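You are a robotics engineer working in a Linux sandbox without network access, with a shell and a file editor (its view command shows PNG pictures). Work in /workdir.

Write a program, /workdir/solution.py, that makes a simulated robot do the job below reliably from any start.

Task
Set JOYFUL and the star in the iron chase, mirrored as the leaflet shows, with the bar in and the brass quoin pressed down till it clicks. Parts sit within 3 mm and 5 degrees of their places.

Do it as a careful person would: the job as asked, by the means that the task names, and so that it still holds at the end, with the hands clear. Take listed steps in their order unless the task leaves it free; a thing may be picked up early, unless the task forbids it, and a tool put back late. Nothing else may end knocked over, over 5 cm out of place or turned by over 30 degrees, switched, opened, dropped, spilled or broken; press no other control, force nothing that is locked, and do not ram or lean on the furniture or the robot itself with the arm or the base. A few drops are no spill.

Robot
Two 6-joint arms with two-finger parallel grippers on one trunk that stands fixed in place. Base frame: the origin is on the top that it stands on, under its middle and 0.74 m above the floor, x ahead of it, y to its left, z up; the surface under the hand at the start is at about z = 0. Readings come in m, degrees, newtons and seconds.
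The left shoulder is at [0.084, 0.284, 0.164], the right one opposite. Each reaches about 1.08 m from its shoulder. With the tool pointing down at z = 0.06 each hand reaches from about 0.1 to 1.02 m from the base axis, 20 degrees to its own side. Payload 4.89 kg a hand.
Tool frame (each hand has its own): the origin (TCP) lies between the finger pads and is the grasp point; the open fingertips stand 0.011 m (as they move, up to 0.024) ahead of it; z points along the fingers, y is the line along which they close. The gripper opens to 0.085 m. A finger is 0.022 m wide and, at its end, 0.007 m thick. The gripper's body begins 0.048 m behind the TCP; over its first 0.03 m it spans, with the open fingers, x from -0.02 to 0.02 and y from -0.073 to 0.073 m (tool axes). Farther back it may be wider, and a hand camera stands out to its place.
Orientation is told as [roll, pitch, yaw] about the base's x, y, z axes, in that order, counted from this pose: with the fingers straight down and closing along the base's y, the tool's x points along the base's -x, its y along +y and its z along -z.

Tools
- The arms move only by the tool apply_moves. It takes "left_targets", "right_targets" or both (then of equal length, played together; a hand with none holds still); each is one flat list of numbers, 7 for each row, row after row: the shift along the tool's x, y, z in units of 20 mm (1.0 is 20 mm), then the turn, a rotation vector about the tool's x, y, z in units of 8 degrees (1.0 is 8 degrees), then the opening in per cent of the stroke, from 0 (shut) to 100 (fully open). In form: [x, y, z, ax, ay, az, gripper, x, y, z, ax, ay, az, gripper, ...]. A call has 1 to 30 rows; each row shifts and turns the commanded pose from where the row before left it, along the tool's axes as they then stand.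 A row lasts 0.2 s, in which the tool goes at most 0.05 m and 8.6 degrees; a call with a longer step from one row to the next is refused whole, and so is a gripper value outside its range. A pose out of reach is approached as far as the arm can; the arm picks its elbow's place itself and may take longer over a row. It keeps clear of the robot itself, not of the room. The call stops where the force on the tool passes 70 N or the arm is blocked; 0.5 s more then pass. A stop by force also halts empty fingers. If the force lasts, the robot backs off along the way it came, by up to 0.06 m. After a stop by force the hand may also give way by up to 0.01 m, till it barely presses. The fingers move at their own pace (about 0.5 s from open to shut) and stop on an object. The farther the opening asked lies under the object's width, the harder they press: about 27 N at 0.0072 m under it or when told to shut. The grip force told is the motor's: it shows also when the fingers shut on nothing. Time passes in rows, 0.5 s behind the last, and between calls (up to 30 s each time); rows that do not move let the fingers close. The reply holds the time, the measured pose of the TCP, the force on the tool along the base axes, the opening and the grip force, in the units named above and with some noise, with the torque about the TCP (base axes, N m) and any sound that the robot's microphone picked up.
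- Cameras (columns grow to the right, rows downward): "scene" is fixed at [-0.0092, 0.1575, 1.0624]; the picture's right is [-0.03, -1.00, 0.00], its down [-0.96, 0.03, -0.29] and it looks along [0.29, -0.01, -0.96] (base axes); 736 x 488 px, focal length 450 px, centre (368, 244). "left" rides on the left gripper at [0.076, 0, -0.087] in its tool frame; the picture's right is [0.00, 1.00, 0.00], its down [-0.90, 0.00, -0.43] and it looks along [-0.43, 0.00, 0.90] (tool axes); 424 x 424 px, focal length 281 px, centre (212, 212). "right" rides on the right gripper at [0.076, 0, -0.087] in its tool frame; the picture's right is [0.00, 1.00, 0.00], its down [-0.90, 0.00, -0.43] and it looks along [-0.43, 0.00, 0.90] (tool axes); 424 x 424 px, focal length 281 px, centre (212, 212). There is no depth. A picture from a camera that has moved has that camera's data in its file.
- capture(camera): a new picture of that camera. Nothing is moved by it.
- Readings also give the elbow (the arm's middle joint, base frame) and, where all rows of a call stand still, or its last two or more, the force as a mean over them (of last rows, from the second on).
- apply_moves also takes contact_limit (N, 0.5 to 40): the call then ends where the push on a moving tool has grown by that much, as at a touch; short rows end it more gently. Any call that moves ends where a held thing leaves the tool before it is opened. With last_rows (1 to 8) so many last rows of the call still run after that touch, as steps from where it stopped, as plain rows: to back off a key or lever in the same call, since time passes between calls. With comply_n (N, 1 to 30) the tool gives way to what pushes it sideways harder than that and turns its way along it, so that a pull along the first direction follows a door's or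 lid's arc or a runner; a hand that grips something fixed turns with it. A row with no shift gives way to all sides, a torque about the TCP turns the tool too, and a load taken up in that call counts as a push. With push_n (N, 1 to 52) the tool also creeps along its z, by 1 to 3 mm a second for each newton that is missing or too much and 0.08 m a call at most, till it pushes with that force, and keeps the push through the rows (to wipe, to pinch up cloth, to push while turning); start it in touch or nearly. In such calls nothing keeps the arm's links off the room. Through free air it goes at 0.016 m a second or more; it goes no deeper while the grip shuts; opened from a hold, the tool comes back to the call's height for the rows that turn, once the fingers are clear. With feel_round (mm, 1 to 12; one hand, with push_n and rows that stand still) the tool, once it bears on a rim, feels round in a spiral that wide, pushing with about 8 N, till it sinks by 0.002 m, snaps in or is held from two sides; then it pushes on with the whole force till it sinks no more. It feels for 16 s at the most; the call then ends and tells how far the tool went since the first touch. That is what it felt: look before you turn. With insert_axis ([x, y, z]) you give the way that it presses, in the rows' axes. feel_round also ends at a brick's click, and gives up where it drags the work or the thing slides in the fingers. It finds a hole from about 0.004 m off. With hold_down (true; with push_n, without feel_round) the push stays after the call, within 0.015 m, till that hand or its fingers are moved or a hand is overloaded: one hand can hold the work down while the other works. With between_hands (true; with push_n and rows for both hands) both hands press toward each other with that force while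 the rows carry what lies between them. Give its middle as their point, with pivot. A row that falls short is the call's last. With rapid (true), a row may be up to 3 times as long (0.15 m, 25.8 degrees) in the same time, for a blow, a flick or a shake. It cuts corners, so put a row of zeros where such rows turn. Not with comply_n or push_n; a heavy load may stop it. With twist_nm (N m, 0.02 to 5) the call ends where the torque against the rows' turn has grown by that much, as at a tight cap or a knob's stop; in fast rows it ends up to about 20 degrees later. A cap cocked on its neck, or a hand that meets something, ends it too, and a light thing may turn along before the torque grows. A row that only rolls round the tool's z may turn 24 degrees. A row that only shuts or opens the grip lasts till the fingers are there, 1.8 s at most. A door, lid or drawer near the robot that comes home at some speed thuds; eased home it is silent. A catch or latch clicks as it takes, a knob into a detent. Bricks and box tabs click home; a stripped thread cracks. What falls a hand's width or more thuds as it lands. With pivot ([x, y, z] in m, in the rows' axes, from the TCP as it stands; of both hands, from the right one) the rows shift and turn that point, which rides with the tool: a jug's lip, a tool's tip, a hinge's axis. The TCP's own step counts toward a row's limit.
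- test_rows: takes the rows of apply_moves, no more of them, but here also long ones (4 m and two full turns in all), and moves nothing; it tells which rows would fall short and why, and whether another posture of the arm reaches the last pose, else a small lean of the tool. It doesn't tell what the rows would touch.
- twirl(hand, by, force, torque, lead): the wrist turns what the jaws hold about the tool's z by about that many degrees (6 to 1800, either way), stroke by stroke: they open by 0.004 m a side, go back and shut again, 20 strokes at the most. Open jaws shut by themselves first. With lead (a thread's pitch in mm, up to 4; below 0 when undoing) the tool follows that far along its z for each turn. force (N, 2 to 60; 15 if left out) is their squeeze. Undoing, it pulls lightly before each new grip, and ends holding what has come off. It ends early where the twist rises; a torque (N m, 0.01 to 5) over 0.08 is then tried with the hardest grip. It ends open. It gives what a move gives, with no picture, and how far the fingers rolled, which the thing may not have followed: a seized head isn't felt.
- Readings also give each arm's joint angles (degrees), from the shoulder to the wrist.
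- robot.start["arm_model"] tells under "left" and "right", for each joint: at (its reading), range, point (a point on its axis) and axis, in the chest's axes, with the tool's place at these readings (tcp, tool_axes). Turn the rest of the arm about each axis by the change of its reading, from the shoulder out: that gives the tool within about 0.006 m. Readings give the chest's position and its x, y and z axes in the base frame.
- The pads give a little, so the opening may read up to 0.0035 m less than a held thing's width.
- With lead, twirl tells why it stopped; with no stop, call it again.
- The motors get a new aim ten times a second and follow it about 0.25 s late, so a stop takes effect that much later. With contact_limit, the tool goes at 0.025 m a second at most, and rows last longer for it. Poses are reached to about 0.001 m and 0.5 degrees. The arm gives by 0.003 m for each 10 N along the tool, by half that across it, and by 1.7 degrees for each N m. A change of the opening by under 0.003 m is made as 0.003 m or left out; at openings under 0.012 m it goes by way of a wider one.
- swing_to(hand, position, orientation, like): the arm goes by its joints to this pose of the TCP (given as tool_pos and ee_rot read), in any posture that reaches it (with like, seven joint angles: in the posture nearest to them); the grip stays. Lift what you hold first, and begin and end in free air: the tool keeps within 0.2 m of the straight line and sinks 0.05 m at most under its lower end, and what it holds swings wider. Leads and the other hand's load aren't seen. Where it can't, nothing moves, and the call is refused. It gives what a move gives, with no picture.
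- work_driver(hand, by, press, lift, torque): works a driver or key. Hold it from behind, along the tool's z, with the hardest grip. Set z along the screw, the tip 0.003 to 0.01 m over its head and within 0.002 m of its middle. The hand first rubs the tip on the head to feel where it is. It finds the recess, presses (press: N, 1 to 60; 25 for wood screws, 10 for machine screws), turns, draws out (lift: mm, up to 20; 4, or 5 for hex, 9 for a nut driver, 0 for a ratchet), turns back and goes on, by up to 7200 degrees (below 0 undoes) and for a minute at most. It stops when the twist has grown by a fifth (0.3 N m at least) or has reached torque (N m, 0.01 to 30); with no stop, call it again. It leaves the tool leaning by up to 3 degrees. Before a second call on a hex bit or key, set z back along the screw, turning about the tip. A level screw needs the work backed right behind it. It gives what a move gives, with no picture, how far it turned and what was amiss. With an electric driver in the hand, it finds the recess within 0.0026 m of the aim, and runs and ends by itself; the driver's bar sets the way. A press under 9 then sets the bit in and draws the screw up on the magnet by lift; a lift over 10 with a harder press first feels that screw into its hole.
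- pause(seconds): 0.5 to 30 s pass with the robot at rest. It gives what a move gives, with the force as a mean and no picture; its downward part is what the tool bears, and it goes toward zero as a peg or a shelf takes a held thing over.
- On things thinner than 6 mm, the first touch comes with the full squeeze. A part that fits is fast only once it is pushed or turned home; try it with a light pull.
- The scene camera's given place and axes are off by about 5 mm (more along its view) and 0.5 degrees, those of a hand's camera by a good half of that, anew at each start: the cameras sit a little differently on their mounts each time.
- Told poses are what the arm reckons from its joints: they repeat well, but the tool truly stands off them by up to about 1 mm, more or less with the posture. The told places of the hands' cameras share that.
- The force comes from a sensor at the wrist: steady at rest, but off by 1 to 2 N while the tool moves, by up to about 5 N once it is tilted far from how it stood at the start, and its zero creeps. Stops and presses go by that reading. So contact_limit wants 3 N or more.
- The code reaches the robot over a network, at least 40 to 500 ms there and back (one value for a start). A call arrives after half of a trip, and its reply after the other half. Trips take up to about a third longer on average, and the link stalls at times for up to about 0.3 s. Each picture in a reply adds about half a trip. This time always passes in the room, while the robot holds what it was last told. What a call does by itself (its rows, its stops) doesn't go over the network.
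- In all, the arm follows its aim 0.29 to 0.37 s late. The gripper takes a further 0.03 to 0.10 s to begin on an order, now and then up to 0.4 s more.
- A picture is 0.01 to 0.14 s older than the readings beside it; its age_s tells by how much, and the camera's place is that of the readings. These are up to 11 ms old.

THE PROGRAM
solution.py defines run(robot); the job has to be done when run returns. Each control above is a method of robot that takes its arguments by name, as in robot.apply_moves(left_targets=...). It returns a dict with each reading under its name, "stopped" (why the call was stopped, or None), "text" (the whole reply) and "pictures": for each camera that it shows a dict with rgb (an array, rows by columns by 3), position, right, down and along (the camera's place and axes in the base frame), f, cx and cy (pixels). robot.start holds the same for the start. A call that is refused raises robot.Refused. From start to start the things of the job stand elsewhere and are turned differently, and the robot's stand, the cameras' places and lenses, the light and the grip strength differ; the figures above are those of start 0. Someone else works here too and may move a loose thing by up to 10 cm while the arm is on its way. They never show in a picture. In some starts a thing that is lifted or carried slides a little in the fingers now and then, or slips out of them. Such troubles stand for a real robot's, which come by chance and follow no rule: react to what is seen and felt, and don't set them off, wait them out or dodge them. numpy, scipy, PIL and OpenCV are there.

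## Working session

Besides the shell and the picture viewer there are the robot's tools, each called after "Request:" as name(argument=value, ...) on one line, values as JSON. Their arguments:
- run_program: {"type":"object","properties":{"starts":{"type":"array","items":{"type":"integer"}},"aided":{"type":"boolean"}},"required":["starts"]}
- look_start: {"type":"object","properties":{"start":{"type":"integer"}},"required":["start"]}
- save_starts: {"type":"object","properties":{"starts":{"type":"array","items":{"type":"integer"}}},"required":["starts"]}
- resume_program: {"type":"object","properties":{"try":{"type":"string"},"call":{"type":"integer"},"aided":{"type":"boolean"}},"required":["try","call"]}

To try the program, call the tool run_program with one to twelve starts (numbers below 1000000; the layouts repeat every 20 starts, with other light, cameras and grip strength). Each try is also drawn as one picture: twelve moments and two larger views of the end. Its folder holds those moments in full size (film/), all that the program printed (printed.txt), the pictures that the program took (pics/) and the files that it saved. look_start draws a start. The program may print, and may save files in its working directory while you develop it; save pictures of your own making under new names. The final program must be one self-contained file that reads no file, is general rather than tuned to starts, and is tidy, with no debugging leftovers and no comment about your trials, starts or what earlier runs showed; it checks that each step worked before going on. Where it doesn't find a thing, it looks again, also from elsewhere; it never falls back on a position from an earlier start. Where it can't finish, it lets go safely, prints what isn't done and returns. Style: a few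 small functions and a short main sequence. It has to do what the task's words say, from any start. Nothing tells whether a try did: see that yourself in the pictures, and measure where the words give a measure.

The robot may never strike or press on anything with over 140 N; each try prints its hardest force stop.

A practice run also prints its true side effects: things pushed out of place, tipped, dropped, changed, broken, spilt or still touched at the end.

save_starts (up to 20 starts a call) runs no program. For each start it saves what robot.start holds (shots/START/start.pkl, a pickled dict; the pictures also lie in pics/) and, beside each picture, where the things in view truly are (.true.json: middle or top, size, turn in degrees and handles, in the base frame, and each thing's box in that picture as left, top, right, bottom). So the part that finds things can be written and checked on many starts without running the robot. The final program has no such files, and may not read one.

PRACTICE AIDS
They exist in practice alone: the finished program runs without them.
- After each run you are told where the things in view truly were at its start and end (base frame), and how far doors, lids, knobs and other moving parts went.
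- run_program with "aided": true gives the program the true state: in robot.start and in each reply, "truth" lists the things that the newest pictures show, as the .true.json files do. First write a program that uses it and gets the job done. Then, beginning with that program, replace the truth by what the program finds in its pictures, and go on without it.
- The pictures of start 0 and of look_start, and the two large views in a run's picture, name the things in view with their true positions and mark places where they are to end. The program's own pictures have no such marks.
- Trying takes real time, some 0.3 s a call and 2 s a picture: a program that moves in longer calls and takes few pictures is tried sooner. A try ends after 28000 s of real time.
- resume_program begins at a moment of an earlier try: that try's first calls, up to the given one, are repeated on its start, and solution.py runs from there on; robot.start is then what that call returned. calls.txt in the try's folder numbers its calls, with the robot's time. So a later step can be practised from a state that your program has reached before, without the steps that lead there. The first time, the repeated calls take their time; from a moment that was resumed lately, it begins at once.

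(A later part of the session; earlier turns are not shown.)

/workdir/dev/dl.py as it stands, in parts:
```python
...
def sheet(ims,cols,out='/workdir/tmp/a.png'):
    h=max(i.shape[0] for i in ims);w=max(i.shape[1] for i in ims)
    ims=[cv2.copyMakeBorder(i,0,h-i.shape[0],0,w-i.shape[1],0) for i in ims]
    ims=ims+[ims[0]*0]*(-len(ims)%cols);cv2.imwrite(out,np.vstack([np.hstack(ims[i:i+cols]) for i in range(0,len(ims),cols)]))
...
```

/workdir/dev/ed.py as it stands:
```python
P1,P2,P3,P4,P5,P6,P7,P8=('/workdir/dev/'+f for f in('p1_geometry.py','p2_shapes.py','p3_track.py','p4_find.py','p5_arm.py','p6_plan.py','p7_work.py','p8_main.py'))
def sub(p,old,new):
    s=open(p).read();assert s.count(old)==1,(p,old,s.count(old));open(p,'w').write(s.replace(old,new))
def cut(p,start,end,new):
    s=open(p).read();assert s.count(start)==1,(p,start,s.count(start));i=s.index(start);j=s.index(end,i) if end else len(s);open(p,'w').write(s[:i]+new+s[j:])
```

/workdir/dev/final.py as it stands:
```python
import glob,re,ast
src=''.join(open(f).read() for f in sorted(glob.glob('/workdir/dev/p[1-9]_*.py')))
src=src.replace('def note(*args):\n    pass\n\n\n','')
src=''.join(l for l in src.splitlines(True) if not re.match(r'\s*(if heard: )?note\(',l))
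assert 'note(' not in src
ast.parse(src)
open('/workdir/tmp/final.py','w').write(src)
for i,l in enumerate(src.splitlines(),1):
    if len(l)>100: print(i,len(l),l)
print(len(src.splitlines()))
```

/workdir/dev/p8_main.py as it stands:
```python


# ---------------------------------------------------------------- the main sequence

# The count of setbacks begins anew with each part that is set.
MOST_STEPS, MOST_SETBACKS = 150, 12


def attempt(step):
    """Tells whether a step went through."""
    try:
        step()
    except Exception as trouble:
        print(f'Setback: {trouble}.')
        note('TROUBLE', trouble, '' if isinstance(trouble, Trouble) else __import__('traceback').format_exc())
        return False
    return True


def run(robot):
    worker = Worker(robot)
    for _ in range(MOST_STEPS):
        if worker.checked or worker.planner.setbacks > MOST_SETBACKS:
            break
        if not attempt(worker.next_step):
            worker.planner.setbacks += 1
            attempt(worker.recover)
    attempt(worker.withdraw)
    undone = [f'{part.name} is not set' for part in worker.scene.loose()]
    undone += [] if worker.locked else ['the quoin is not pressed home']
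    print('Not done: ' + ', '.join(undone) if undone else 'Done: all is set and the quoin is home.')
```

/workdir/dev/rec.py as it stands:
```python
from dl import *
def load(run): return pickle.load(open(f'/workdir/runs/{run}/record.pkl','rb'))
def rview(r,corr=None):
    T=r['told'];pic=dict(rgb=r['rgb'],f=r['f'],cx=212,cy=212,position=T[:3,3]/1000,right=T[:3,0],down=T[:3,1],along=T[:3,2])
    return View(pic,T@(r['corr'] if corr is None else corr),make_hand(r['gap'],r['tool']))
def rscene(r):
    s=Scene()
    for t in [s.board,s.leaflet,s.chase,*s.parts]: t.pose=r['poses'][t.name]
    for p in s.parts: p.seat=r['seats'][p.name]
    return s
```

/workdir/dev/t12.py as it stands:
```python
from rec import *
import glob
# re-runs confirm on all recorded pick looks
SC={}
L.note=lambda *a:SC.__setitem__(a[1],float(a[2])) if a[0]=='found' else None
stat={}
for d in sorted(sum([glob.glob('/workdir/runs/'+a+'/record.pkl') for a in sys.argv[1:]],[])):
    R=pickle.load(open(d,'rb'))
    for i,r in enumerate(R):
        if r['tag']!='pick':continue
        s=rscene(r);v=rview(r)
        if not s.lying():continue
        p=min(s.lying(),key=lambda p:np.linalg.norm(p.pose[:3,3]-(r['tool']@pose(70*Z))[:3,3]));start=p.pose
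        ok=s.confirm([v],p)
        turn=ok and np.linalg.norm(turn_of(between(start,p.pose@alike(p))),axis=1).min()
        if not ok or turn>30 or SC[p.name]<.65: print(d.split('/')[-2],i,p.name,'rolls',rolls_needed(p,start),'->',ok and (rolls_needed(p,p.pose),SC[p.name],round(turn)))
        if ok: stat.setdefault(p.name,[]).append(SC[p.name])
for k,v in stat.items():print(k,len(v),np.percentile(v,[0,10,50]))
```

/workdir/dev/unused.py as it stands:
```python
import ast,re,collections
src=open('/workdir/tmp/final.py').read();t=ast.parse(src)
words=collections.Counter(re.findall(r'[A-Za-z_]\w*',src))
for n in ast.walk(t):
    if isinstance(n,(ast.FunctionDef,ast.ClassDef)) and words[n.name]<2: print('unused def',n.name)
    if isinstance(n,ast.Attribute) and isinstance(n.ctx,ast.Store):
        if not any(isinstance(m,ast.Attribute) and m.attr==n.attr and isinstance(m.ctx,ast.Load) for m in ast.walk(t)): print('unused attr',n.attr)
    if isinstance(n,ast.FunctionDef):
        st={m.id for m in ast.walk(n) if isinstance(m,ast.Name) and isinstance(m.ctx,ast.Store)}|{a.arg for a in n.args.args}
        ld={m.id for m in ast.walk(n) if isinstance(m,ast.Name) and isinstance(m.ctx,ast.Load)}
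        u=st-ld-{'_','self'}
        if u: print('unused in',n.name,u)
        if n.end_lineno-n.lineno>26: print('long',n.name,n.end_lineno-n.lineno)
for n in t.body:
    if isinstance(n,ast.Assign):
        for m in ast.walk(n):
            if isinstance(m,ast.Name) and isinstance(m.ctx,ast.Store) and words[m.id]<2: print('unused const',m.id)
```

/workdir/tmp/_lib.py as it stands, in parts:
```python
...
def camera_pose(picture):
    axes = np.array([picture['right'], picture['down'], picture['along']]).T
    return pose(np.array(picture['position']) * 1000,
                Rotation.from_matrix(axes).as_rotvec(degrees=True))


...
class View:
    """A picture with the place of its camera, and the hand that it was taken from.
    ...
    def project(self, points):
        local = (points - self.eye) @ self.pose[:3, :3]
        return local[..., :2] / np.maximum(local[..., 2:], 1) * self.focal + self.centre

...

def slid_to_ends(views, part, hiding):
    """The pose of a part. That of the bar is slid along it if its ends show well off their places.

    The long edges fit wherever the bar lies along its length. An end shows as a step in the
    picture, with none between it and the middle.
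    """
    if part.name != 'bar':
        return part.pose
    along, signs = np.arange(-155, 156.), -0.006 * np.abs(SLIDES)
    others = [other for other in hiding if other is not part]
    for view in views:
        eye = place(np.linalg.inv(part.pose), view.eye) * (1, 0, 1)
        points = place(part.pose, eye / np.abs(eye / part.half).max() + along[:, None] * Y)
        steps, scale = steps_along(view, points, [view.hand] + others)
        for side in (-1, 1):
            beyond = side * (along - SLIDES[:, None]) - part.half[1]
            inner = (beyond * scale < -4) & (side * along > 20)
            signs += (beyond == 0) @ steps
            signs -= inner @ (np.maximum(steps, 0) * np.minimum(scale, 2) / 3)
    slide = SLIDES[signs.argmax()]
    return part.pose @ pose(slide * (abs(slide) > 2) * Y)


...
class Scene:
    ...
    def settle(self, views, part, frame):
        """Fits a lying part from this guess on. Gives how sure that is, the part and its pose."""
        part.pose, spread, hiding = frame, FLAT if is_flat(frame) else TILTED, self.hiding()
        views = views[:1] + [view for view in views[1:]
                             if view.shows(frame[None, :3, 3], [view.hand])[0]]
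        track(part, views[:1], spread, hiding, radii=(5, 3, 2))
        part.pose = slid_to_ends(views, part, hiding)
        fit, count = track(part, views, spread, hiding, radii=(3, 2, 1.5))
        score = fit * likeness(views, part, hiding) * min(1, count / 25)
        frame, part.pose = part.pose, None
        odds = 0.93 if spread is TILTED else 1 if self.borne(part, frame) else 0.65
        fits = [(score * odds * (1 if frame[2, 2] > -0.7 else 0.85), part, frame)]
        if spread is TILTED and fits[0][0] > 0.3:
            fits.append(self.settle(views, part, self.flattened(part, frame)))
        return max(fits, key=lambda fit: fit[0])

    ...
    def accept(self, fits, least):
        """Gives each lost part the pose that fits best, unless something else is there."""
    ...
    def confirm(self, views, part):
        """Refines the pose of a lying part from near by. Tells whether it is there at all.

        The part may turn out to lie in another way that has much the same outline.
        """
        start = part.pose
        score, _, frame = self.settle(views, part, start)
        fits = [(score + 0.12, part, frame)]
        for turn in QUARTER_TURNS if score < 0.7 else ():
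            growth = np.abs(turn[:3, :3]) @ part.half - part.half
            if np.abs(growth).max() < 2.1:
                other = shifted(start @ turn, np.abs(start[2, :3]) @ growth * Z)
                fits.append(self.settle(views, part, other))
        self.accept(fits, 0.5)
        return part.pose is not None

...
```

```bash
cd /workdir/dev; export OMP_NUM_THREADS=1; python - <<'E'
from ed import *
sub(P3,'''def slid_to_ends(views, part, hiding):
    """The pose of a part. That of the bar is slid along it if its ends show well off their places.
''','''def slid_to_ends(views, part, hiding, doubt=2):
    """The pose of a part. That of the bar is slid along it if its ends show off beyond doubt.
''')
sub(P3,'abs(slide) > 2) * Y','abs(slide) > doubt) * Y')
sub(P4,'''        part.pose = slid_to_ends(views, part, hiding)
        proud''','''        part.pose = slid_to_ends(views, part, hiding, doubt=6)
        proud''')
sub(P4,'self.accept(fits, 0.5)\n        return part.pose is not None','self.accept(fits, 0.45)\n        return part.pose is not None')
E
(python t12.py '036*' '034*' '039*' > ../tmp/t12_b1.txt 2>&1 &) ; python y2.py '033*' '039*' '037*' '036*' > ../tmp/y2_b1.txt 2>&1; sleep 25; cat ../tmp/y2_b1.txt | grep 'not seated'; diff ../tmp/t12_b0.txt ../tmp/t12_b1.txt
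```

```text
033_start301 47 bar not seated
033_start303 49 bar not seated
033_start305 43 bar not seated
033_start310 50 bar not seated
80c80
< 039_start506 54 quoin rolls 1 -> False
---
> 039_start506 54 quoin rolls 1 -> (1, 0.48, 179)
82c82
< 039_start506 61 quoin rolls 1 -> False
---
> 039_start506 61 quoin rolls 1 -> (1, 0.5, 180)
86c86
< 039_start506 81 quoin rolls 0 -> False
---
> 039_start506 81 quoin rolls 0 -> (1, 0.49, 90)
97c97
< 039_start511 27 F rolls 1 -> False
---
> 039_start511 27 F rolls 1 -> (1, 0.48, 180)
99,100c99,100
< 039_start511 35 F rolls 1 -> False
< 039_start511 43 F rolls 2 -> False
---
> 039_start511 35 F rolls 1 -> (1, 0.49, 179)
> 039_start511 43 F rolls 2 -> (2, 0.48, 1)
106c106
< F 51 [0.53 0.71 1.  ]
---
> F 54 [0.48 0.64 1.  ]
111c111
< quoin 98 [0.5  0.61 0.95]
---
> quoin 101 [0.48 0.6  0.94]
```

```bash
cd /workdir/dev; export OMP_NUM_THREADS=1; python final.py; python unused.py; cp ../tmp/final.py ../solution.py; cp ../solution.py ../tmp/solution_040.py; python -m pyflakes ../solution.py 2>&1 | head; grep -n 'open(\|pickle\|import \|print(' ../solution.py; grep -n '#' ../solution.py
```

```text
1848
long match_edges 29
long rectangles 31
long likeness 27
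unused def run
long transfers 27
long close_up 31
python3.13: No module named pyflakes
12:from collections import namedtuple
13:from functools import lru_cache
14:from itertools import cycle, islice, product
16:import cv2
17:import numpy as np
18:from scipy.spatial.transform import Rotation
1832:        print(f'Setback: {trouble}.')
1848:    print('Not done: ' + ', '.join(undone) if undone else 'Done: all is set and the quoin is home.')
27:# ---------------------------------------------------------------- geometry
114:# ---------------------------------------------------------------- the things of the job
125:# Width and mirrored outline of each block in the order of setting, from right to left.
144:# The chase, from the middle of its floor: inner half sizes, wall, floor plate and lugs.
318:# What stands behind the fingers, in the tool's frame: body, camera and plug.
322:# The table with the robot's post, the bracket and the foot of the post, and the feet of the arms.
328:# ---------------------------------------------------------------- measuring in pictures
331:# How far, in pixels, an edge is looked for in each round of a fit from a rough guess.
333:# How far along the bar its ends are looked for.
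581:# ---------------------------------------------------------------- finding things
591:# How far off a first guess may be, in mm and degrees, for a tilted, a flat and a seated part.
1060:# ---------------------------------------------------------------- the arms
1195:# ---------------------------------------------------------------- planning
1197:# A way to hold a part: its pose in the tool's frame and its width between the pads.
1200:# How far back the hand begins an approach, and how high it lifts a part before it carries it.
1202:# How far ahead of the trunk both hands can lean furthest in every direction.
1364:# ---------------------------------------------------------------- the work
1366:# Points across the table that are looked at in turn while the board is not in sight.
1368:# Where the tool stands over the chase, with yaw and pitch, while its camera is measured.
1387:    # ------------------------------------------------------------ moving
1411:    # ------------------------------------------------------------ looking
1483:    # ------------------------------------------------------------ handling
1821:# ---------------------------------------------------------------- the main sequence
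1823:# The count of setbacks begins anew with each part that is set.
```

Request:
run_program(starts=[1023,1024,1025,1026,1027,1028,1029,1030,1031,1032,1033,1034])

```text
start 1023: the program ran to its end; ended at 578 s after 383 calls; force stops 0; side effects: none; picture: runs/040_start1023/film.png
truly, at the start (base frame, m): letter j block middle [0.274, 0.106, 0.02], turned 106.0 degrees; letter o block middle [0.201, 0.064, 0.02], turned -163.0 degrees; letter y block middle [0.352, 0.183, 0.02], turned 30.0 degrees; letter f block middle [0.266, -0.243, 0.02], turned -121.0 degrees; letter u block middle [0.295, 0.182, 0.02], turned 47.0 degrees; letter l block middle [0.362, -0.2, 0.02], turned -128.0 degrees; star block middle [0.371, 0.078, 0.02], turned -180.0 degrees; spacing bar middle [0.394, -0.059, 0.014], turned 97.0 degrees; brass quoin middle [0.301, -0.075, 0.019], turned -90.0 degrees; greeting in type leaflet middle [0.548, -0.01, 0.133], turned -90.0 degrees; envelope pack middle [0.57, 0.415, 0.01], turned -83.0 degrees; letterpress board middle [0.265, -0.075, 0.004], turned -90.0 degrees
truly, at the end (base frame, m): letter j block middle [0.234, -0.157, 0.025], turned -90.0 degrees; letter o block middle [0.234, -0.132, 0.025], turned 90.0 degrees; letter y block middle [0.234, -0.104, 0.025], turned -90.0 degrees; letter f block middle [0.233, -0.08, 0.025], turned -90.0 degrees; letter u block middle [0.233, -0.055, 0.025], turned -90.0 degrees; letter l block middle [0.233, -0.03, 0.025], turned -90.0 degrees; star block middle [0.233, -0.003, 0.025], turned -90.0 degrees; spacing bar middle [0.208, -0.075, 0.022], turned 90.0 degrees; brass quoin middle [0.19, -0.075, 0.024], turned -90.0 degrees
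Setback: O does not lie where it was seen.
Done: all is set and the quoin is home.

start 1024: the program ran to its end; ended at 520 s after 348 calls; force stops 0; side effects: none; picture: runs/040_start1024/film.png
truly, at the start (base frame, m): letter j block middle [0.426, -0.014, 0.02], turned 169.0 degrees; letter o block middle [0.209, -0.01, 0.02], turned -29.0 degrees; letter y block middle [0.335, 0.078, 0.02], turned 175.0 degrees; letter f block middle [0.344, -0.229, 0.02], turned -74.0 degrees; letter u block middle [0.246, 0.067, 0.02], turned 2.0 degrees; letter l block middle [0.377, -0.3, 0.02], turned -10.0 degrees; star block middle [0.305, -0.005, 0.02], turned 67.0 degrees; spacing bar middle [0.403, -0.175, 0.017], turned -90.0 degrees; brass quoin middle [0.357, -0.104, 0.019], turned -62.0 degrees; greeting in type leaflet middle [0.583, -0.164, 0.133], turned -89.0 degrees; letterpress board middle [0.315, -0.175, 0.004], turned -90.0 degrees; envelope pack middle [0.62, 0.315, 0.01], turned -83.0 degrees; iron chase middle [0.265, -0.175, 0.017], turned -90.0 degrees; jute twine middle [0.63, -0.605, 0.037], turned 90.0 degrees
truly, at the end (base frame, m): letter o block middle [0.283, -0.233, 0.025], turned -90.0 degrees; letter f block middle [0.283, -0.18, 0.025], turned -90.0 degrees; letter l block middle [0.283, -0.13, 0.025], turned -90.0 degrees; star block middle [0.283, -0.103, 0.025], turned -90.0 degrees; spacing bar middle [0.258, -0.176, 0.022], turned -90.0 degrees; brass quoin middle [0.24, -0.175, 0.024], turned -90.0 degrees; greeting in type leaflet middle [0.583, -0.164, 0.133], turned -89.0 degrees; envelope pack middle [0.62, 0.315, 0.01], turned -83.0 degrees
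Done: all is set and the quoin is home.

start 1025: the program ran to its end; ended at 525 s after 346 calls; force stops 0; side effects: none; picture: runs/040_start1025/film.png
truly, at the start (base frame, m): letter j block middle [0.397, 0.162, 0.02], turned -135.0 degrees; letter y block middle [0.256, 0.149, 0.02], turned 147.0 degrees; letter f block middle [0.302, -0.241, 0.02], turned 126.0 degrees; letter u block middle [0.365, 0.23, 0.02], turned -9.0 degrees; letter l block middle [0.346, -0.099, 0.02], turned -30.0 degrees; star block middle [0.345, 0.062, 0.02], turned 96.0 degrees; spacing bar middle [0.403, -0.025, 0.017], turned -90.0 degrees; brass quoin middle [0.351, -0.025, 0.019], turned -90.0 degrees; greeting in type leaflet middle [0.579, 0.043, 0.133], turned -90.0 degrees; envelope pack middle [0.62, 0.465, 0.01], turned -83.0 degrees; letterpress board middle [0.315, -0.025, 0.004], turned -90.0 degrees; iron chase middle [0.265, -0.025, 0.017], turned -90.0 degrees; jute twine middle [0.63, -0.455, 0.037], turned 90.0 degrees
truly, at the end (base frame, m): letter j block middle [0.283, -0.107, 0.025], turned -90.0 degrees; letter o block middle [0.283, -0.082, 0.025], turned 90.0 degrees; letter y block middle [0.283, -0.054, 0.025], turned -90.0 degrees; letter f block middle [0.283, -0.03, 0.025], turned -90.0 degrees; letter u block middle [0.283, -0.005, 0.025], turned -90.0 degrees; letter l block middle [0.283, 0.02, 0.025], turned -90.0 degrees; star block middle [0.283, 0.047, 0.025], turned -90.0 degrees; spacing bar middle [0.258, -0.025, 0.022], turned -90.0 degrees; brass quoin middle [0.24, -0.025, 0.024], turned -90.0 degrees; greeting in type leaflet middle [0.579, 0.043, 0.133], turned -90.0 degrees
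Done: all is set and the quoin is home.

start 1026: the program ran to its end; ended at 612 s after 383 calls; force stops 0; side effects: none; picture: runs/040_start1026/film.png
truly, at the start (base frame, m): letter j block middle [0.254, 0.077, 0.02], turned 162.0 degrees; letter o block middle [0.116, -0.261, 0.02], turned -14.0 degrees; letter y block middle [0.232, 0.163, 0.02], turned -35.0 degrees; letter f block middle [0.344, -0.29, 0.017], turned 86.0 degrees; letter u block middle [0.14, 0.171, 0.02], turned -132.0 degrees; letter l block middle [0.254, -0.233, 0.02], turned -155.0 degrees; star block middle [0.25, 0.01, 0.02], turned -93.0 degrees; spacing bar middle [0.303, -0.075, 0.017], turned -90.0 degrees; brass quoin middle [0.251, -0.075, 0.019], turned -90.0 degrees; envelope pack middle [0.52, 0.415, 0.01], turned -83.0 degrees; greeting in type leaflet middle [0.483, 0.053, 0.133], turned -94.0 degrees
truly, at the end (base frame, m): letter j block middle [0.183, -0.157, 0.025], turned -90.0 degrees; letter o block middle [0.183, -0.132, 0.025], turned -90.0 degrees; letter y block middle [0.184, -0.104, 0.025], turned -90.0 degrees; letter f block middle [0.184, -0.08, 0.025], turned -90.0 degrees; letter u block middle [0.184, -0.055, 0.025], turned -90.0 degrees; letter l block middle [0.184, -0.03, 0.025], turned -90.0 degrees; star block middle [0.184, -0.003, 0.025], turned -90.0 degrees; spacing bar middle [0.159, -0.075, 0.022], turned -90.0 degrees; brass quoin middle [0.14, -0.075, 0.024], turned -90.0 degrees; greeting in type leaflet middle [0.483, 0.053, 0.133], turned -94.0 degrees
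Done: all is set and the quoin is home.

start 1027: the program ran to its end; ended at 571 s after 391 calls; force stops 0; side effects: none; picture: runs/040_start1027/film.png
truly, at the start (base frame, m): letter j block middle [0.353, -0.021, 0.02], turned -129.0 degrees; letter o block middle [0.316, -0.346, 0.017], turned -137.0 degrees; letter y block middle [0.208, 0.071, 0.02], turned -74.0 degrees; letter f block middle [0.322, -0.236, 0.02], turned 85.0 degrees; letter u block middle [0.197, 0.179, 0.02], turned 46.0 degrees; letter l block middle [0.42, -0.236, 0.02], turned -167.0 degrees; star block middle [0.384, 0.077, 0.02], turned -134.0 degrees; spacing bar middle [0.403, -0.075, 0.017], turned -90.0 degrees; brass quoin middle [0.343, -0.11, 0.019], turned -107.0 degrees; greeting in type leaflet middle [0.577, -0.072, 0.133], turned -87.0 degrees; envelope pack middle [0.62, 0.415, 0.01], turned -83.0 degrees; jute twine middle [0.63, -0.505, 0.037], turned 90.0 degrees; letterpress board middle [0.315, -0.075, 0.004], turned -90.0 degrees; iron chase middle [0.265, -0.075, 0.017], turned -90.0 degrees
truly, at the end (base frame, m): letter j block middle [0.284, -0.157, 0.025], turned -90.0 degrees; letter o block middle [0.284, -0.133, 0.025], turned -90.0 degrees; letter y block middle [0.284, -0.105, 0.025], turned -90.0 degrees; letter f block middle [0.284, -0.08, 0.025], turned -90.0 degrees; letter u block middle [0.284, -0.055, 0.025], turned -90.0 degrees; letter l block middle [0.284, -0.03, 0.025], turned -90.0 degrees; star block middle [0.283, -0.003, 0.025], turned -90.0 degrees; spacing bar middle [0.259, -0.075, 0.022], turned -90.0 degrees; brass quoin middle [0.24, -0.075, 0.024], turned -90.0 degrees; greeting in type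 leaflet middle [0.577, -0.072, 0.133], turned -87.0 degrees
Setback: the left arm did not get there: stopped in row 12 (left hand): the held thing left the tool; the commanded pose is now the measured one.
Done: all is set and the quoin is home.

start 1028: the program ran to its end; ended at 541 s after 351 calls; force stops 0; side effects: none; picture: runs/040_start1028/film.png
truly, at the start (base frame, m): letter j block middle [0.302, 0.183, 0.02], turned -110.0 degrees; letter o block middle [0.394, -0.284, 0.02], turned -40.0 degrees; letter y block middle [0.276, 0.134, 0.02], turned -120.0 degrees; letter f block middle [0.298, -0.162, 0.02], turned 157.0 degrees; letter u block middle [0.188, 0.212, 0.018], turned -84.0 degrees; letter l block middle [0.361, -0.083, 0.02], turned -114.0 degrees; star block middle [0.392, 0.127, 0.02], turned 135.0 degrees; spacing bar middle [0.403, -0.025, 0.017], turned -90.0 degrees; brass quoin middle [0.327, 0.126, 0.019], turned -82.0 degrees; greeting in type leaflet middle [0.596, -0.087, 0.133], turned -95.0 degrees; letterpress board middle [0.315, -0.025, 0.004], turned -90.0 degrees; envelope pack middle [0.62, 0.465, 0.01], turned -83.0 degrees; iron chase middle [0.265, -0.025, 0.017], turned -90.0 degrees; wax seal stand leaflet middle [0.609, 0.892, 0.113], turned -90.0 degrees
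truly, at the end (base frame, m): letter j block middle [0.283, -0.107, 0.025], turned -90.0 degrees; letter o block middle [0.283, -0.082, 0.025], turned -90.0 degrees; letter y block middle [0.284, -0.054, 0.025], turned -90.0 degrees; letter f block middle [0.284, -0.03, 0.025], turned -90.0 degrees; letter u block middle [0.284, -0.005, 0.025], turned -90.0 degrees; letter l block middle [0.284, 0.02, 0.025], turned -90.0 degrees; star block middle [0.284, 0.047, 0.025], turned -90.0 degrees; spacing bar middle [0.258, -0.025, 0.022], turned -90.0 degrees; brass quoin middle [0.24, -0.025, 0.024], turned -90.0 degrees; greeting in type leaflet middle [0.596, -0.087, 0.133], turned -95.0 degrees
Done: all is set and the quoin is home.

start 1029: the program ran to its end; ended at 839 s after 439 calls; force stops 0; side effects: none; picture: runs/040_start1029/film.png
truly, at the start (base frame, m): letter j block middle [0.427, 0.063, 0.02], turned 37.0 degrees; letter o block middle [0.27, -0.294, 0.02], turned 76.0 degrees; letter y block middle [0.245, 0.058, 0.02], turned 96.0 degrees; letter f block middle [0.34, -0.309, 0.02], turned -24.0 degrees; letter u block middle [0.204, 0.131, 0.02], turned -165.0 degrees; letter l block middle [0.445, -0.255, 0.017], turned -37.0 degrees; star block middle [0.301, 0.091, 0.02], turned 105.0 degrees; spacing bar middle [0.403, -0.125, 0.017], turned -90.0 degrees; brass quoin middle [0.354, -0.151, 0.019], turned 136.0 degrees; greeting in type leaflet middle [0.591, -0.103, 0.133], turned -87.0 degrees; envelope pack middle [0.62, 0.365, 0.01], turned -83.0 degrees; letterpress board middle [0.315, -0.125, 0.004], turned -90.0 degrees; iron chase middle [0.265, -0.125, 0.017], turned -90.0 degrees
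truly, at the end (base frame, m): letter j block middle [0.283, -0.207, 0.025], turned -90.0 degrees; letter o block middle [0.283, -0.183, 0.025], turned 90.0 degrees; letter y block middle [0.284, -0.155, 0.025], turned -90.0 degrees; letter f block middle [0.284, -0.13, 0.025], turned -90.0 degrees; letter u block middle [0.284, -0.105, 0.025], turned -90.0 degrees; letter l block middle [0.284, -0.08, 0.025], turned -90.0 degrees; star block middle [0.284, -0.052, 0.025], turned -90.0 degrees; spacing bar middle [0.259, -0.126, 0.022], turned -90.0 degrees; brass quoin middle [0.24, -0.125, 0.024], turned 90.0 degrees; greeting in type leaflet middle [0.591, -0.103, 0.133], turned -87.0 degrees
Setback: the right arm did not get there: stopped in row 12 (right hand): the held thing left the tool; the commanded pose is now the measured one.
Setback: the right arm did not get there: stopped in row 17 (right hand): the held thing left the tool; the commanded pose is now the measured one.
Done: all is set and the quoin is home.

start 1030: the program ran to its end; ended at 630 s after 393 calls; force stops 0; side effects: none; picture: runs/040_start1030/film.png
truly, at the start (base frame, m): letter j block middle [0.463, -0.021, 0.009], turned -90.0 degrees; letter o block middle [0.223, -0.423, 0.02], turned 6.0 degrees; letter f block middle [0.325, -0.325, 0.02], turned -170.0 degrees; letter u block middle [0.337, 0.076, 0.02], turned -178.0 degrees; letter l block middle [0.419, -0.379, 0.02], turned -120.0 degrees; star block middle [0.302, 0.015, 0.02], turned -136.0 degrees; spacing bar middle [0.403, -0.175, 0.017], turned -90.0 degrees; brass quoin middle [0.349, -0.093, 0.019], turned 88.0 degrees; greeting in type leaflet middle [0.589, -0.164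, 0.133], turned -84.0 degrees; letterpress board middle [0.315, -0.175, 0.004], turned -90.0 degrees; envelope pack middle [0.62, 0.315, 0.01], turned -83.0 degrees; jute twine middle [0.63, -0.605, 0.037], turned 90.0 degrees; iron chase middle [0.265, -0.175, 0.017], turned -90.0 degrees
truly, at the end (base frame, m): letter j block middle [0.283, -0.257, 0.025], turned -90.0 degrees; letter o block middle [0.283, -0.233, 0.025], turned 90.0 degrees; letter y block middle [0.283, -0.204, 0.025], turned -90.0 degrees; letter f block middle [0.283, -0.18, 0.025], turned -90.0 degrees; letter u block middle [0.283, -0.155, 0.025], turned -90.0 degrees; letter l block middle [0.284, -0.13, 0.025], turned -90.0 degrees; star block middle [0.284, -0.103, 0.025], turned -90.0 degrees; spacing bar middle [0.258, -0.175, 0.022], turned -90.0 degrees; brass quoin middle [0.24, -0.175, 0.024], turned 90.0 degrees; greeting in type leaflet middle [0.589, -0.164, 0.133], turned -84.0 degrees; envelope pack middle [0.62, 0.315, 0.01], turned -83.0 degrees
Done: all is set and the quoin is home.

start 1031: the program ran to its end; ended at 697 s after 399 calls; force stops 0; side effects: none; picture: runs/040_start1031/film.png
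truly, at the start (base frame, m): letter j block middle [0.296, 0.127, 0.02], turned -16.0 degrees; letter o block middle [0.383, -0.307, 0.02], turned -164.0 degrees; letter y block middle [0.245, 0.07, 0.02], turned 80.0 degrees; letter f block middle [0.457, -0.28, 0.012], turned -142.0 degrees; letter u block middle [0.237, 0.155, 0.02], turned -21.0 degrees; letter l block middle [0.326, -0.244, 0.02], turned 177.0 degrees; star block middle [0.359, 0.052, 0.02], turned -65.0 degrees; spacing bar middle [0.447, 0.016, 0.009], turned -92.0 degrees; brass quoin middle [0.351, -0.075, 0.019], turned -90.0 degrees; greeting in type leaflet middle [0.586, -0.107, 0.133], turned -95.0 degrees; envelope pack middle [0.62, 0.415, 0.01], turned -83.0 degrees; letterpress board middle [0.315, -0.075, 0.004], turned -90.0 degrees; iron chase middle [0.265, -0.075, 0.017], turned -90.0 degrees
truly, at the end (base frame, m): letter j block middle [0.284, -0.157, 0.025], turned -90.0 degrees; letter o block middle [0.284, -0.132, 0.025], turned -90.0 degrees; letter y block middle [0.284, -0.104, 0.025], turned -90.0 degrees; letter f block middle [0.284, -0.08, 0.025], turned -90.0 degrees; letter u block middle [0.284, -0.055, 0.025], turned -90.0 degrees; letter l block middle [0.284, -0.03, 0.025], turned -90.0 degrees; star block middle [0.284, -0.003, 0.025], turned -90.0 degrees; spacing bar middle [0.259, -0.075, 0.022], turned -90.0 degrees; brass quoin middle [0.24, -0.075, 0.024], turned -90.0 degrees; greeting in type leaflet middle [0.586, -0.107, 0.133], turned -95.0 degrees
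Done: all is set and the quoin is home.

start 1032: the program ran to its end; ended at 503 s after 349 calls; force stops 0; side effects: none; picture: runs/040_start1032/film.png
truly, at the start (base frame, m): letter j block middle [0.404, 0.082, 0.02], turned -78.0 degrees; letter o block middle [0.21, -0.359, 0.02], turned -125.0 degrees; letter y block middle [0.209, 0.058, 0.02], turned 80.0 degrees; letter f block middle [0.434, -0.315, 0.02], turned -14.0 degrees; letter u block middle [0.208, 0.115, 0.02], turned -69.0 degrees; letter l block middle [0.351, -0.269, 0.02], turned 164.0 degrees; star block middle [0.352, -0.066, 0.02], turned 168.0 degrees; spacing bar middle [0.418, -0.168, 0.017], turned -74.0 degrees; brass quoin middle [0.409, 0.016, 0.019], turned 172.0 degrees; greeting in type leaflet middle [0.603, -0.053, 0.133], turned -93.0 degrees; envelope pack middle [0.62, 0.365, 0.01], turned -83.0 degrees; letterpress board middle [0.315, -0.125, 0.004], turned -90.0 degrees; iron chase middle [0.265, -0.125, 0.017], turned -90.0 degrees
truly, at the end (base frame, m): letter j block middle [0.284, -0.207, 0.025], turned -90.0 degrees; letter o block middle [0.284, -0.183, 0.025], turned -90.0 degrees; letter y block middle [0.284, -0.155, 0.025], turned -90.0 degrees; letter f block middle [0.284, -0.13, 0.025], turned -90.0 degrees; letter u block middle [0.284, -0.105, 0.025], turned -90.0 degrees; letter l block middle [0.284, -0.08, 0.025], turned -90.0 degrees; star block middle [0.284, -0.053, 0.025], turned -90.0 degrees; spacing bar middle [0.259, -0.126, 0.022], turned -90.0 degrees; brass quoin middle [0.24, -0.125, 0.024], turned 90.0 degrees; greeting in type leaflet middle [0.603, -0.053, 0.133], turned -93.0 degrees
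Done: all is set and the quoin is home.

start 1033: the program ran to its end; ended at 492 s after 351 calls; force stops 0; side effects: none; picture: runs/040_start1033/film.png
truly, at the start (base frame, m): letter j block middle [0.314, 0.154, 0.02], turned 125.0 degrees; letter o block middle [0.44, -0.266, 0.019], turned -151.0 degrees; letter y block middle [0.231, 0.128, 0.02], turned -143.0 degrees; letter f block middle [0.362, -0.113, 0.02], turned 25.0 degrees; letter u block middle [0.223, 0.181, 0.02], turned -84.0 degrees; letter l block middle [0.418, -0.171, 0.02], turned 149.0 degrees; star block middle [0.409, 0.112, 0.02], turned 132.0 degrees; spacing bar middle [0.403, -0.025, 0.017], turned -90.0 degrees; brass quoin middle [0.341, 0.013, 0.019], turned -85.0 degrees; greeting in type leaflet middle [0.587, -0.001, 0.133], turned -97.0 degrees; envelope pack middle [0.62, 0.465, 0.01], turned -83.0 degrees; letterpress board middle [0.315, -0.025, 0.004], turned -90.0 degrees; iron chase middle [0.265, -0.025, 0.017], turned -90.0 degrees
truly, at the end (base frame, m): letter j block middle [0.284, -0.107, 0.025], turned -90.0 degrees; letter o block middle [0.284, -0.082, 0.025], turned -90.0 degrees; letter y block middle [0.284, -0.054, 0.025], turned -90.0 degrees; letter f block middle [0.284, -0.03, 0.025], turned -90.0 degrees; letter u block middle [0.284, -0.005, 0.025], turned -90.0 degrees; letter l block middle [0.284, 0.02, 0.025], turned -90.0 degrees; star block middle [0.284, 0.048, 0.025], turned -90.0 degrees; spacing bar middle [0.259, -0.025, 0.022], turned -90.0 degrees; brass quoin middle [0.24, -0.025, 0.024], turned -90.0 degrees
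Done: all is set and the quoin is home.

start 1034: the program ran to its end; ended at 696 s after 393 calls; force stops 0; side effects: none; picture: runs/040_start1034/film.png
truly, at the start (base frame, m): letter j block middle [0.414, -0.162, 0.02], turned -11.0 degrees; letter y block middle [0.185, 0.062, 0.017], turned 46.0 degrees; letter f block middle [0.362, -0.283, 0.02], turned 45.0 degrees; letter u block middle [0.294, 0.17, 0.02], turned 93.0 degrees; letter l block middle [0.364, -0.228, 0.02], turned 72.0 degrees; star block middle [0.392, 0.061, 0.02], turned 176.0 degrees; spacing bar middle [0.454, -0.267, 0.009], turned 93.0 degrees; brass quoin middle [0.315, 0.07, 0.019], turned -16.0 degrees; greeting in type leaflet middle [0.601, -0.076, 0.133], turned -90.0 degrees; envelope pack middle [0.62, 0.415, 0.01], turned -83.0 degrees; letterpress board middle [0.315, -0.075, 0.004], turned -90.0 degrees; jute twine middle [0.63, -0.505, 0.037], turned 90.0 degrees; iron chase middle [0.265, -0.075, 0.017], turned -90.0 degrees
truly, at the end (base frame, m): letter j block middle [0.284, -0.157, 0.025], turned -90.0 degrees; letter o block middle [0.284, -0.133, 0.025], turned -90.0 degrees; letter y block middle [0.284, -0.105, 0.025], turned -90.0 degrees; letter f block middle [0.284, -0.08, 0.025], turned -90.0 degrees; letter u block middle [0.284, -0.055, 0.025], turned -90.0 degrees; letter l block middle [0.284, -0.031, 0.025], turned -90.0 degrees; star block middle [0.284, -0.003, 0.025], turned -90.0 degrees; spacing bar middle [0.259, -0.076, 0.022], turned 90.0 degrees; brass quoin middle [0.24, -0.075, 0.024], turned -90.0 degrees; greeting in type leaflet middle [0.601, -0.076, 0.133], turned -90.0 degrees
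Setback: the left arm did not get there: stopped in row 4 (left hand): the held thing left the tool; the commanded pose is now the measured one.
Done: all is set and the quoin is home.
```

View /workdir/runs/040_start1024/film.png

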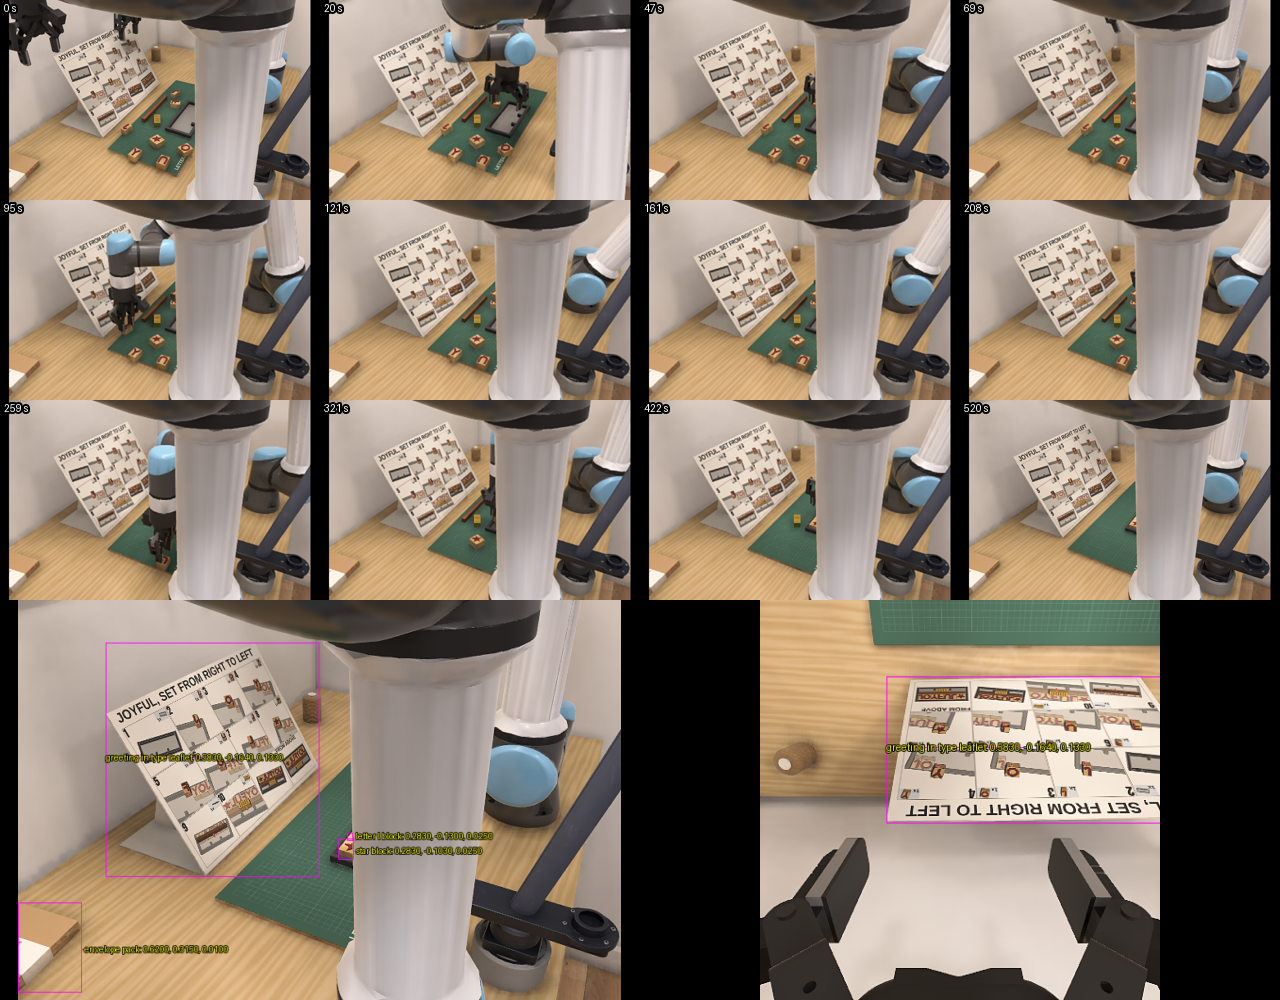

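View /workdir/runs/040_start1029/film.png

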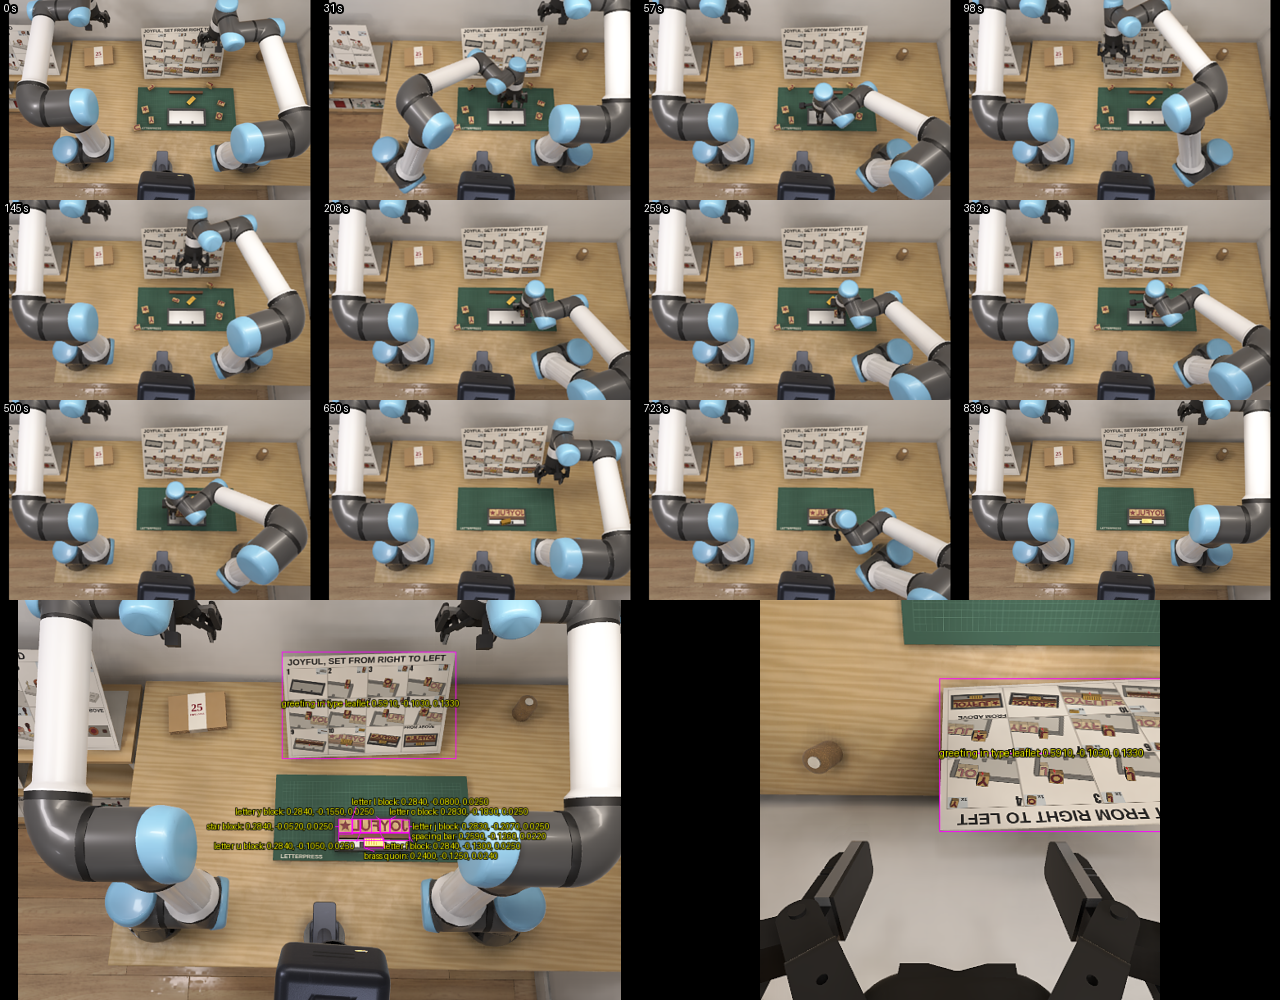

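```bash
cd /workdir/runs; ls 040_start1024 040_start1024/film; ls 040_start1024/pics | tail -6; for d in 040_start10*; do echo $d $(grep -c -i 'click\|snap' $d/calls.txt) $(ls $d/pics/*.png | tail -1); done; tail -5 040_start1024/calls.txt | cut -c1-200
```

```text
040_start1024:
calls.txt
film
film.png
pics
printed.txt
solution.py

040_start1024/film:
00_0s.png
01_20s.png
02_47s.png
03_69s.png
04_95s.png
05_121s.png
06_161s.png
07_208s.png
08_259s.png
09_321s.png
10_422s.png
11_520s.png
380_right.json
380_right.png
384_right.json
384_right.png
388_right.json
388_right.png
040_start1023 0 040_start1023/pics/422_right.png
040_start1024 0 040_start1024/pics/388_right.png
040_start1025 0 040_start1025/pics/386_right.png
040_start1026 0 040_start1026/pics/425_right.png
040_start1027 0 040_start1027/pics/433_left.png
040_start1028 0 040_start1028/pics/391_left.png
040_start1029 0 040_start1029/pics/486_right.png
040_start1030 0 040_start1030/pics/434_right.png
040_start1031 0 040_start1031/pics/442_right.png
040_start1032 0 040_start1032/pics/387_right.png
040_start1033 0 040_start1033/pics/389_right.png
040_start1034 0 040_start1034/pics/438_left.png
344 514.1 s apply_moves
345 515.1 s apply_moves
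346 516.1 s apply_moves
347 516.3 s test_rows
348 519.7 s apply_moves
```

```bash
cd /workdir/dev; export OMP_NUM_THREADS=1; cat > z3.py <<'E'
from dl import *
ims=[]
C={1023:(215,-75),1024:(265,-175),1025:(265,-25),1026:(165,-75),1027:(265,-75),1028:(265,-25),1029:(265,-125),1030:(265,-175),1031:(265,-75),1032:(265,-125),1033:(265,-25),1034:(265,-75)}
for s,(cx,cy) in C.items():
    f=sorted(glob.glob(f'/workdir/runs/040_start{s}/pics/*.png'))[-2]
    j=json.load(open(f[:-4]+'.json'));im=cv2.imread(f)
    if s==1023:print(j.keys())
    j['rgb']=im[:,:,::-1]
    j.setdefault('cx',212);j.setdefault('cy',212)
    v=View(j,camera_pose(j))
    yy,xx=np.meshgrid(np.linspace(cy+125,cy-125,500),np.linspace(cx+70,cx-70,280))
    px=v.project(np.dstack([xx,yy,xx*0+30])).astype('f4')
    o=cv2.remap(im,px,None,cv2.INTER_CUBIC);cv2.putText(o,str(s),(5,20),0,.7,(255,255,255),2);ims.append(o)
sheet(ims,3)
E
python z3.py
```

```text
dict_keys(['position', 'right', 'down', 'along', 'f', 'cx', 'cy', 'age_s'])
```

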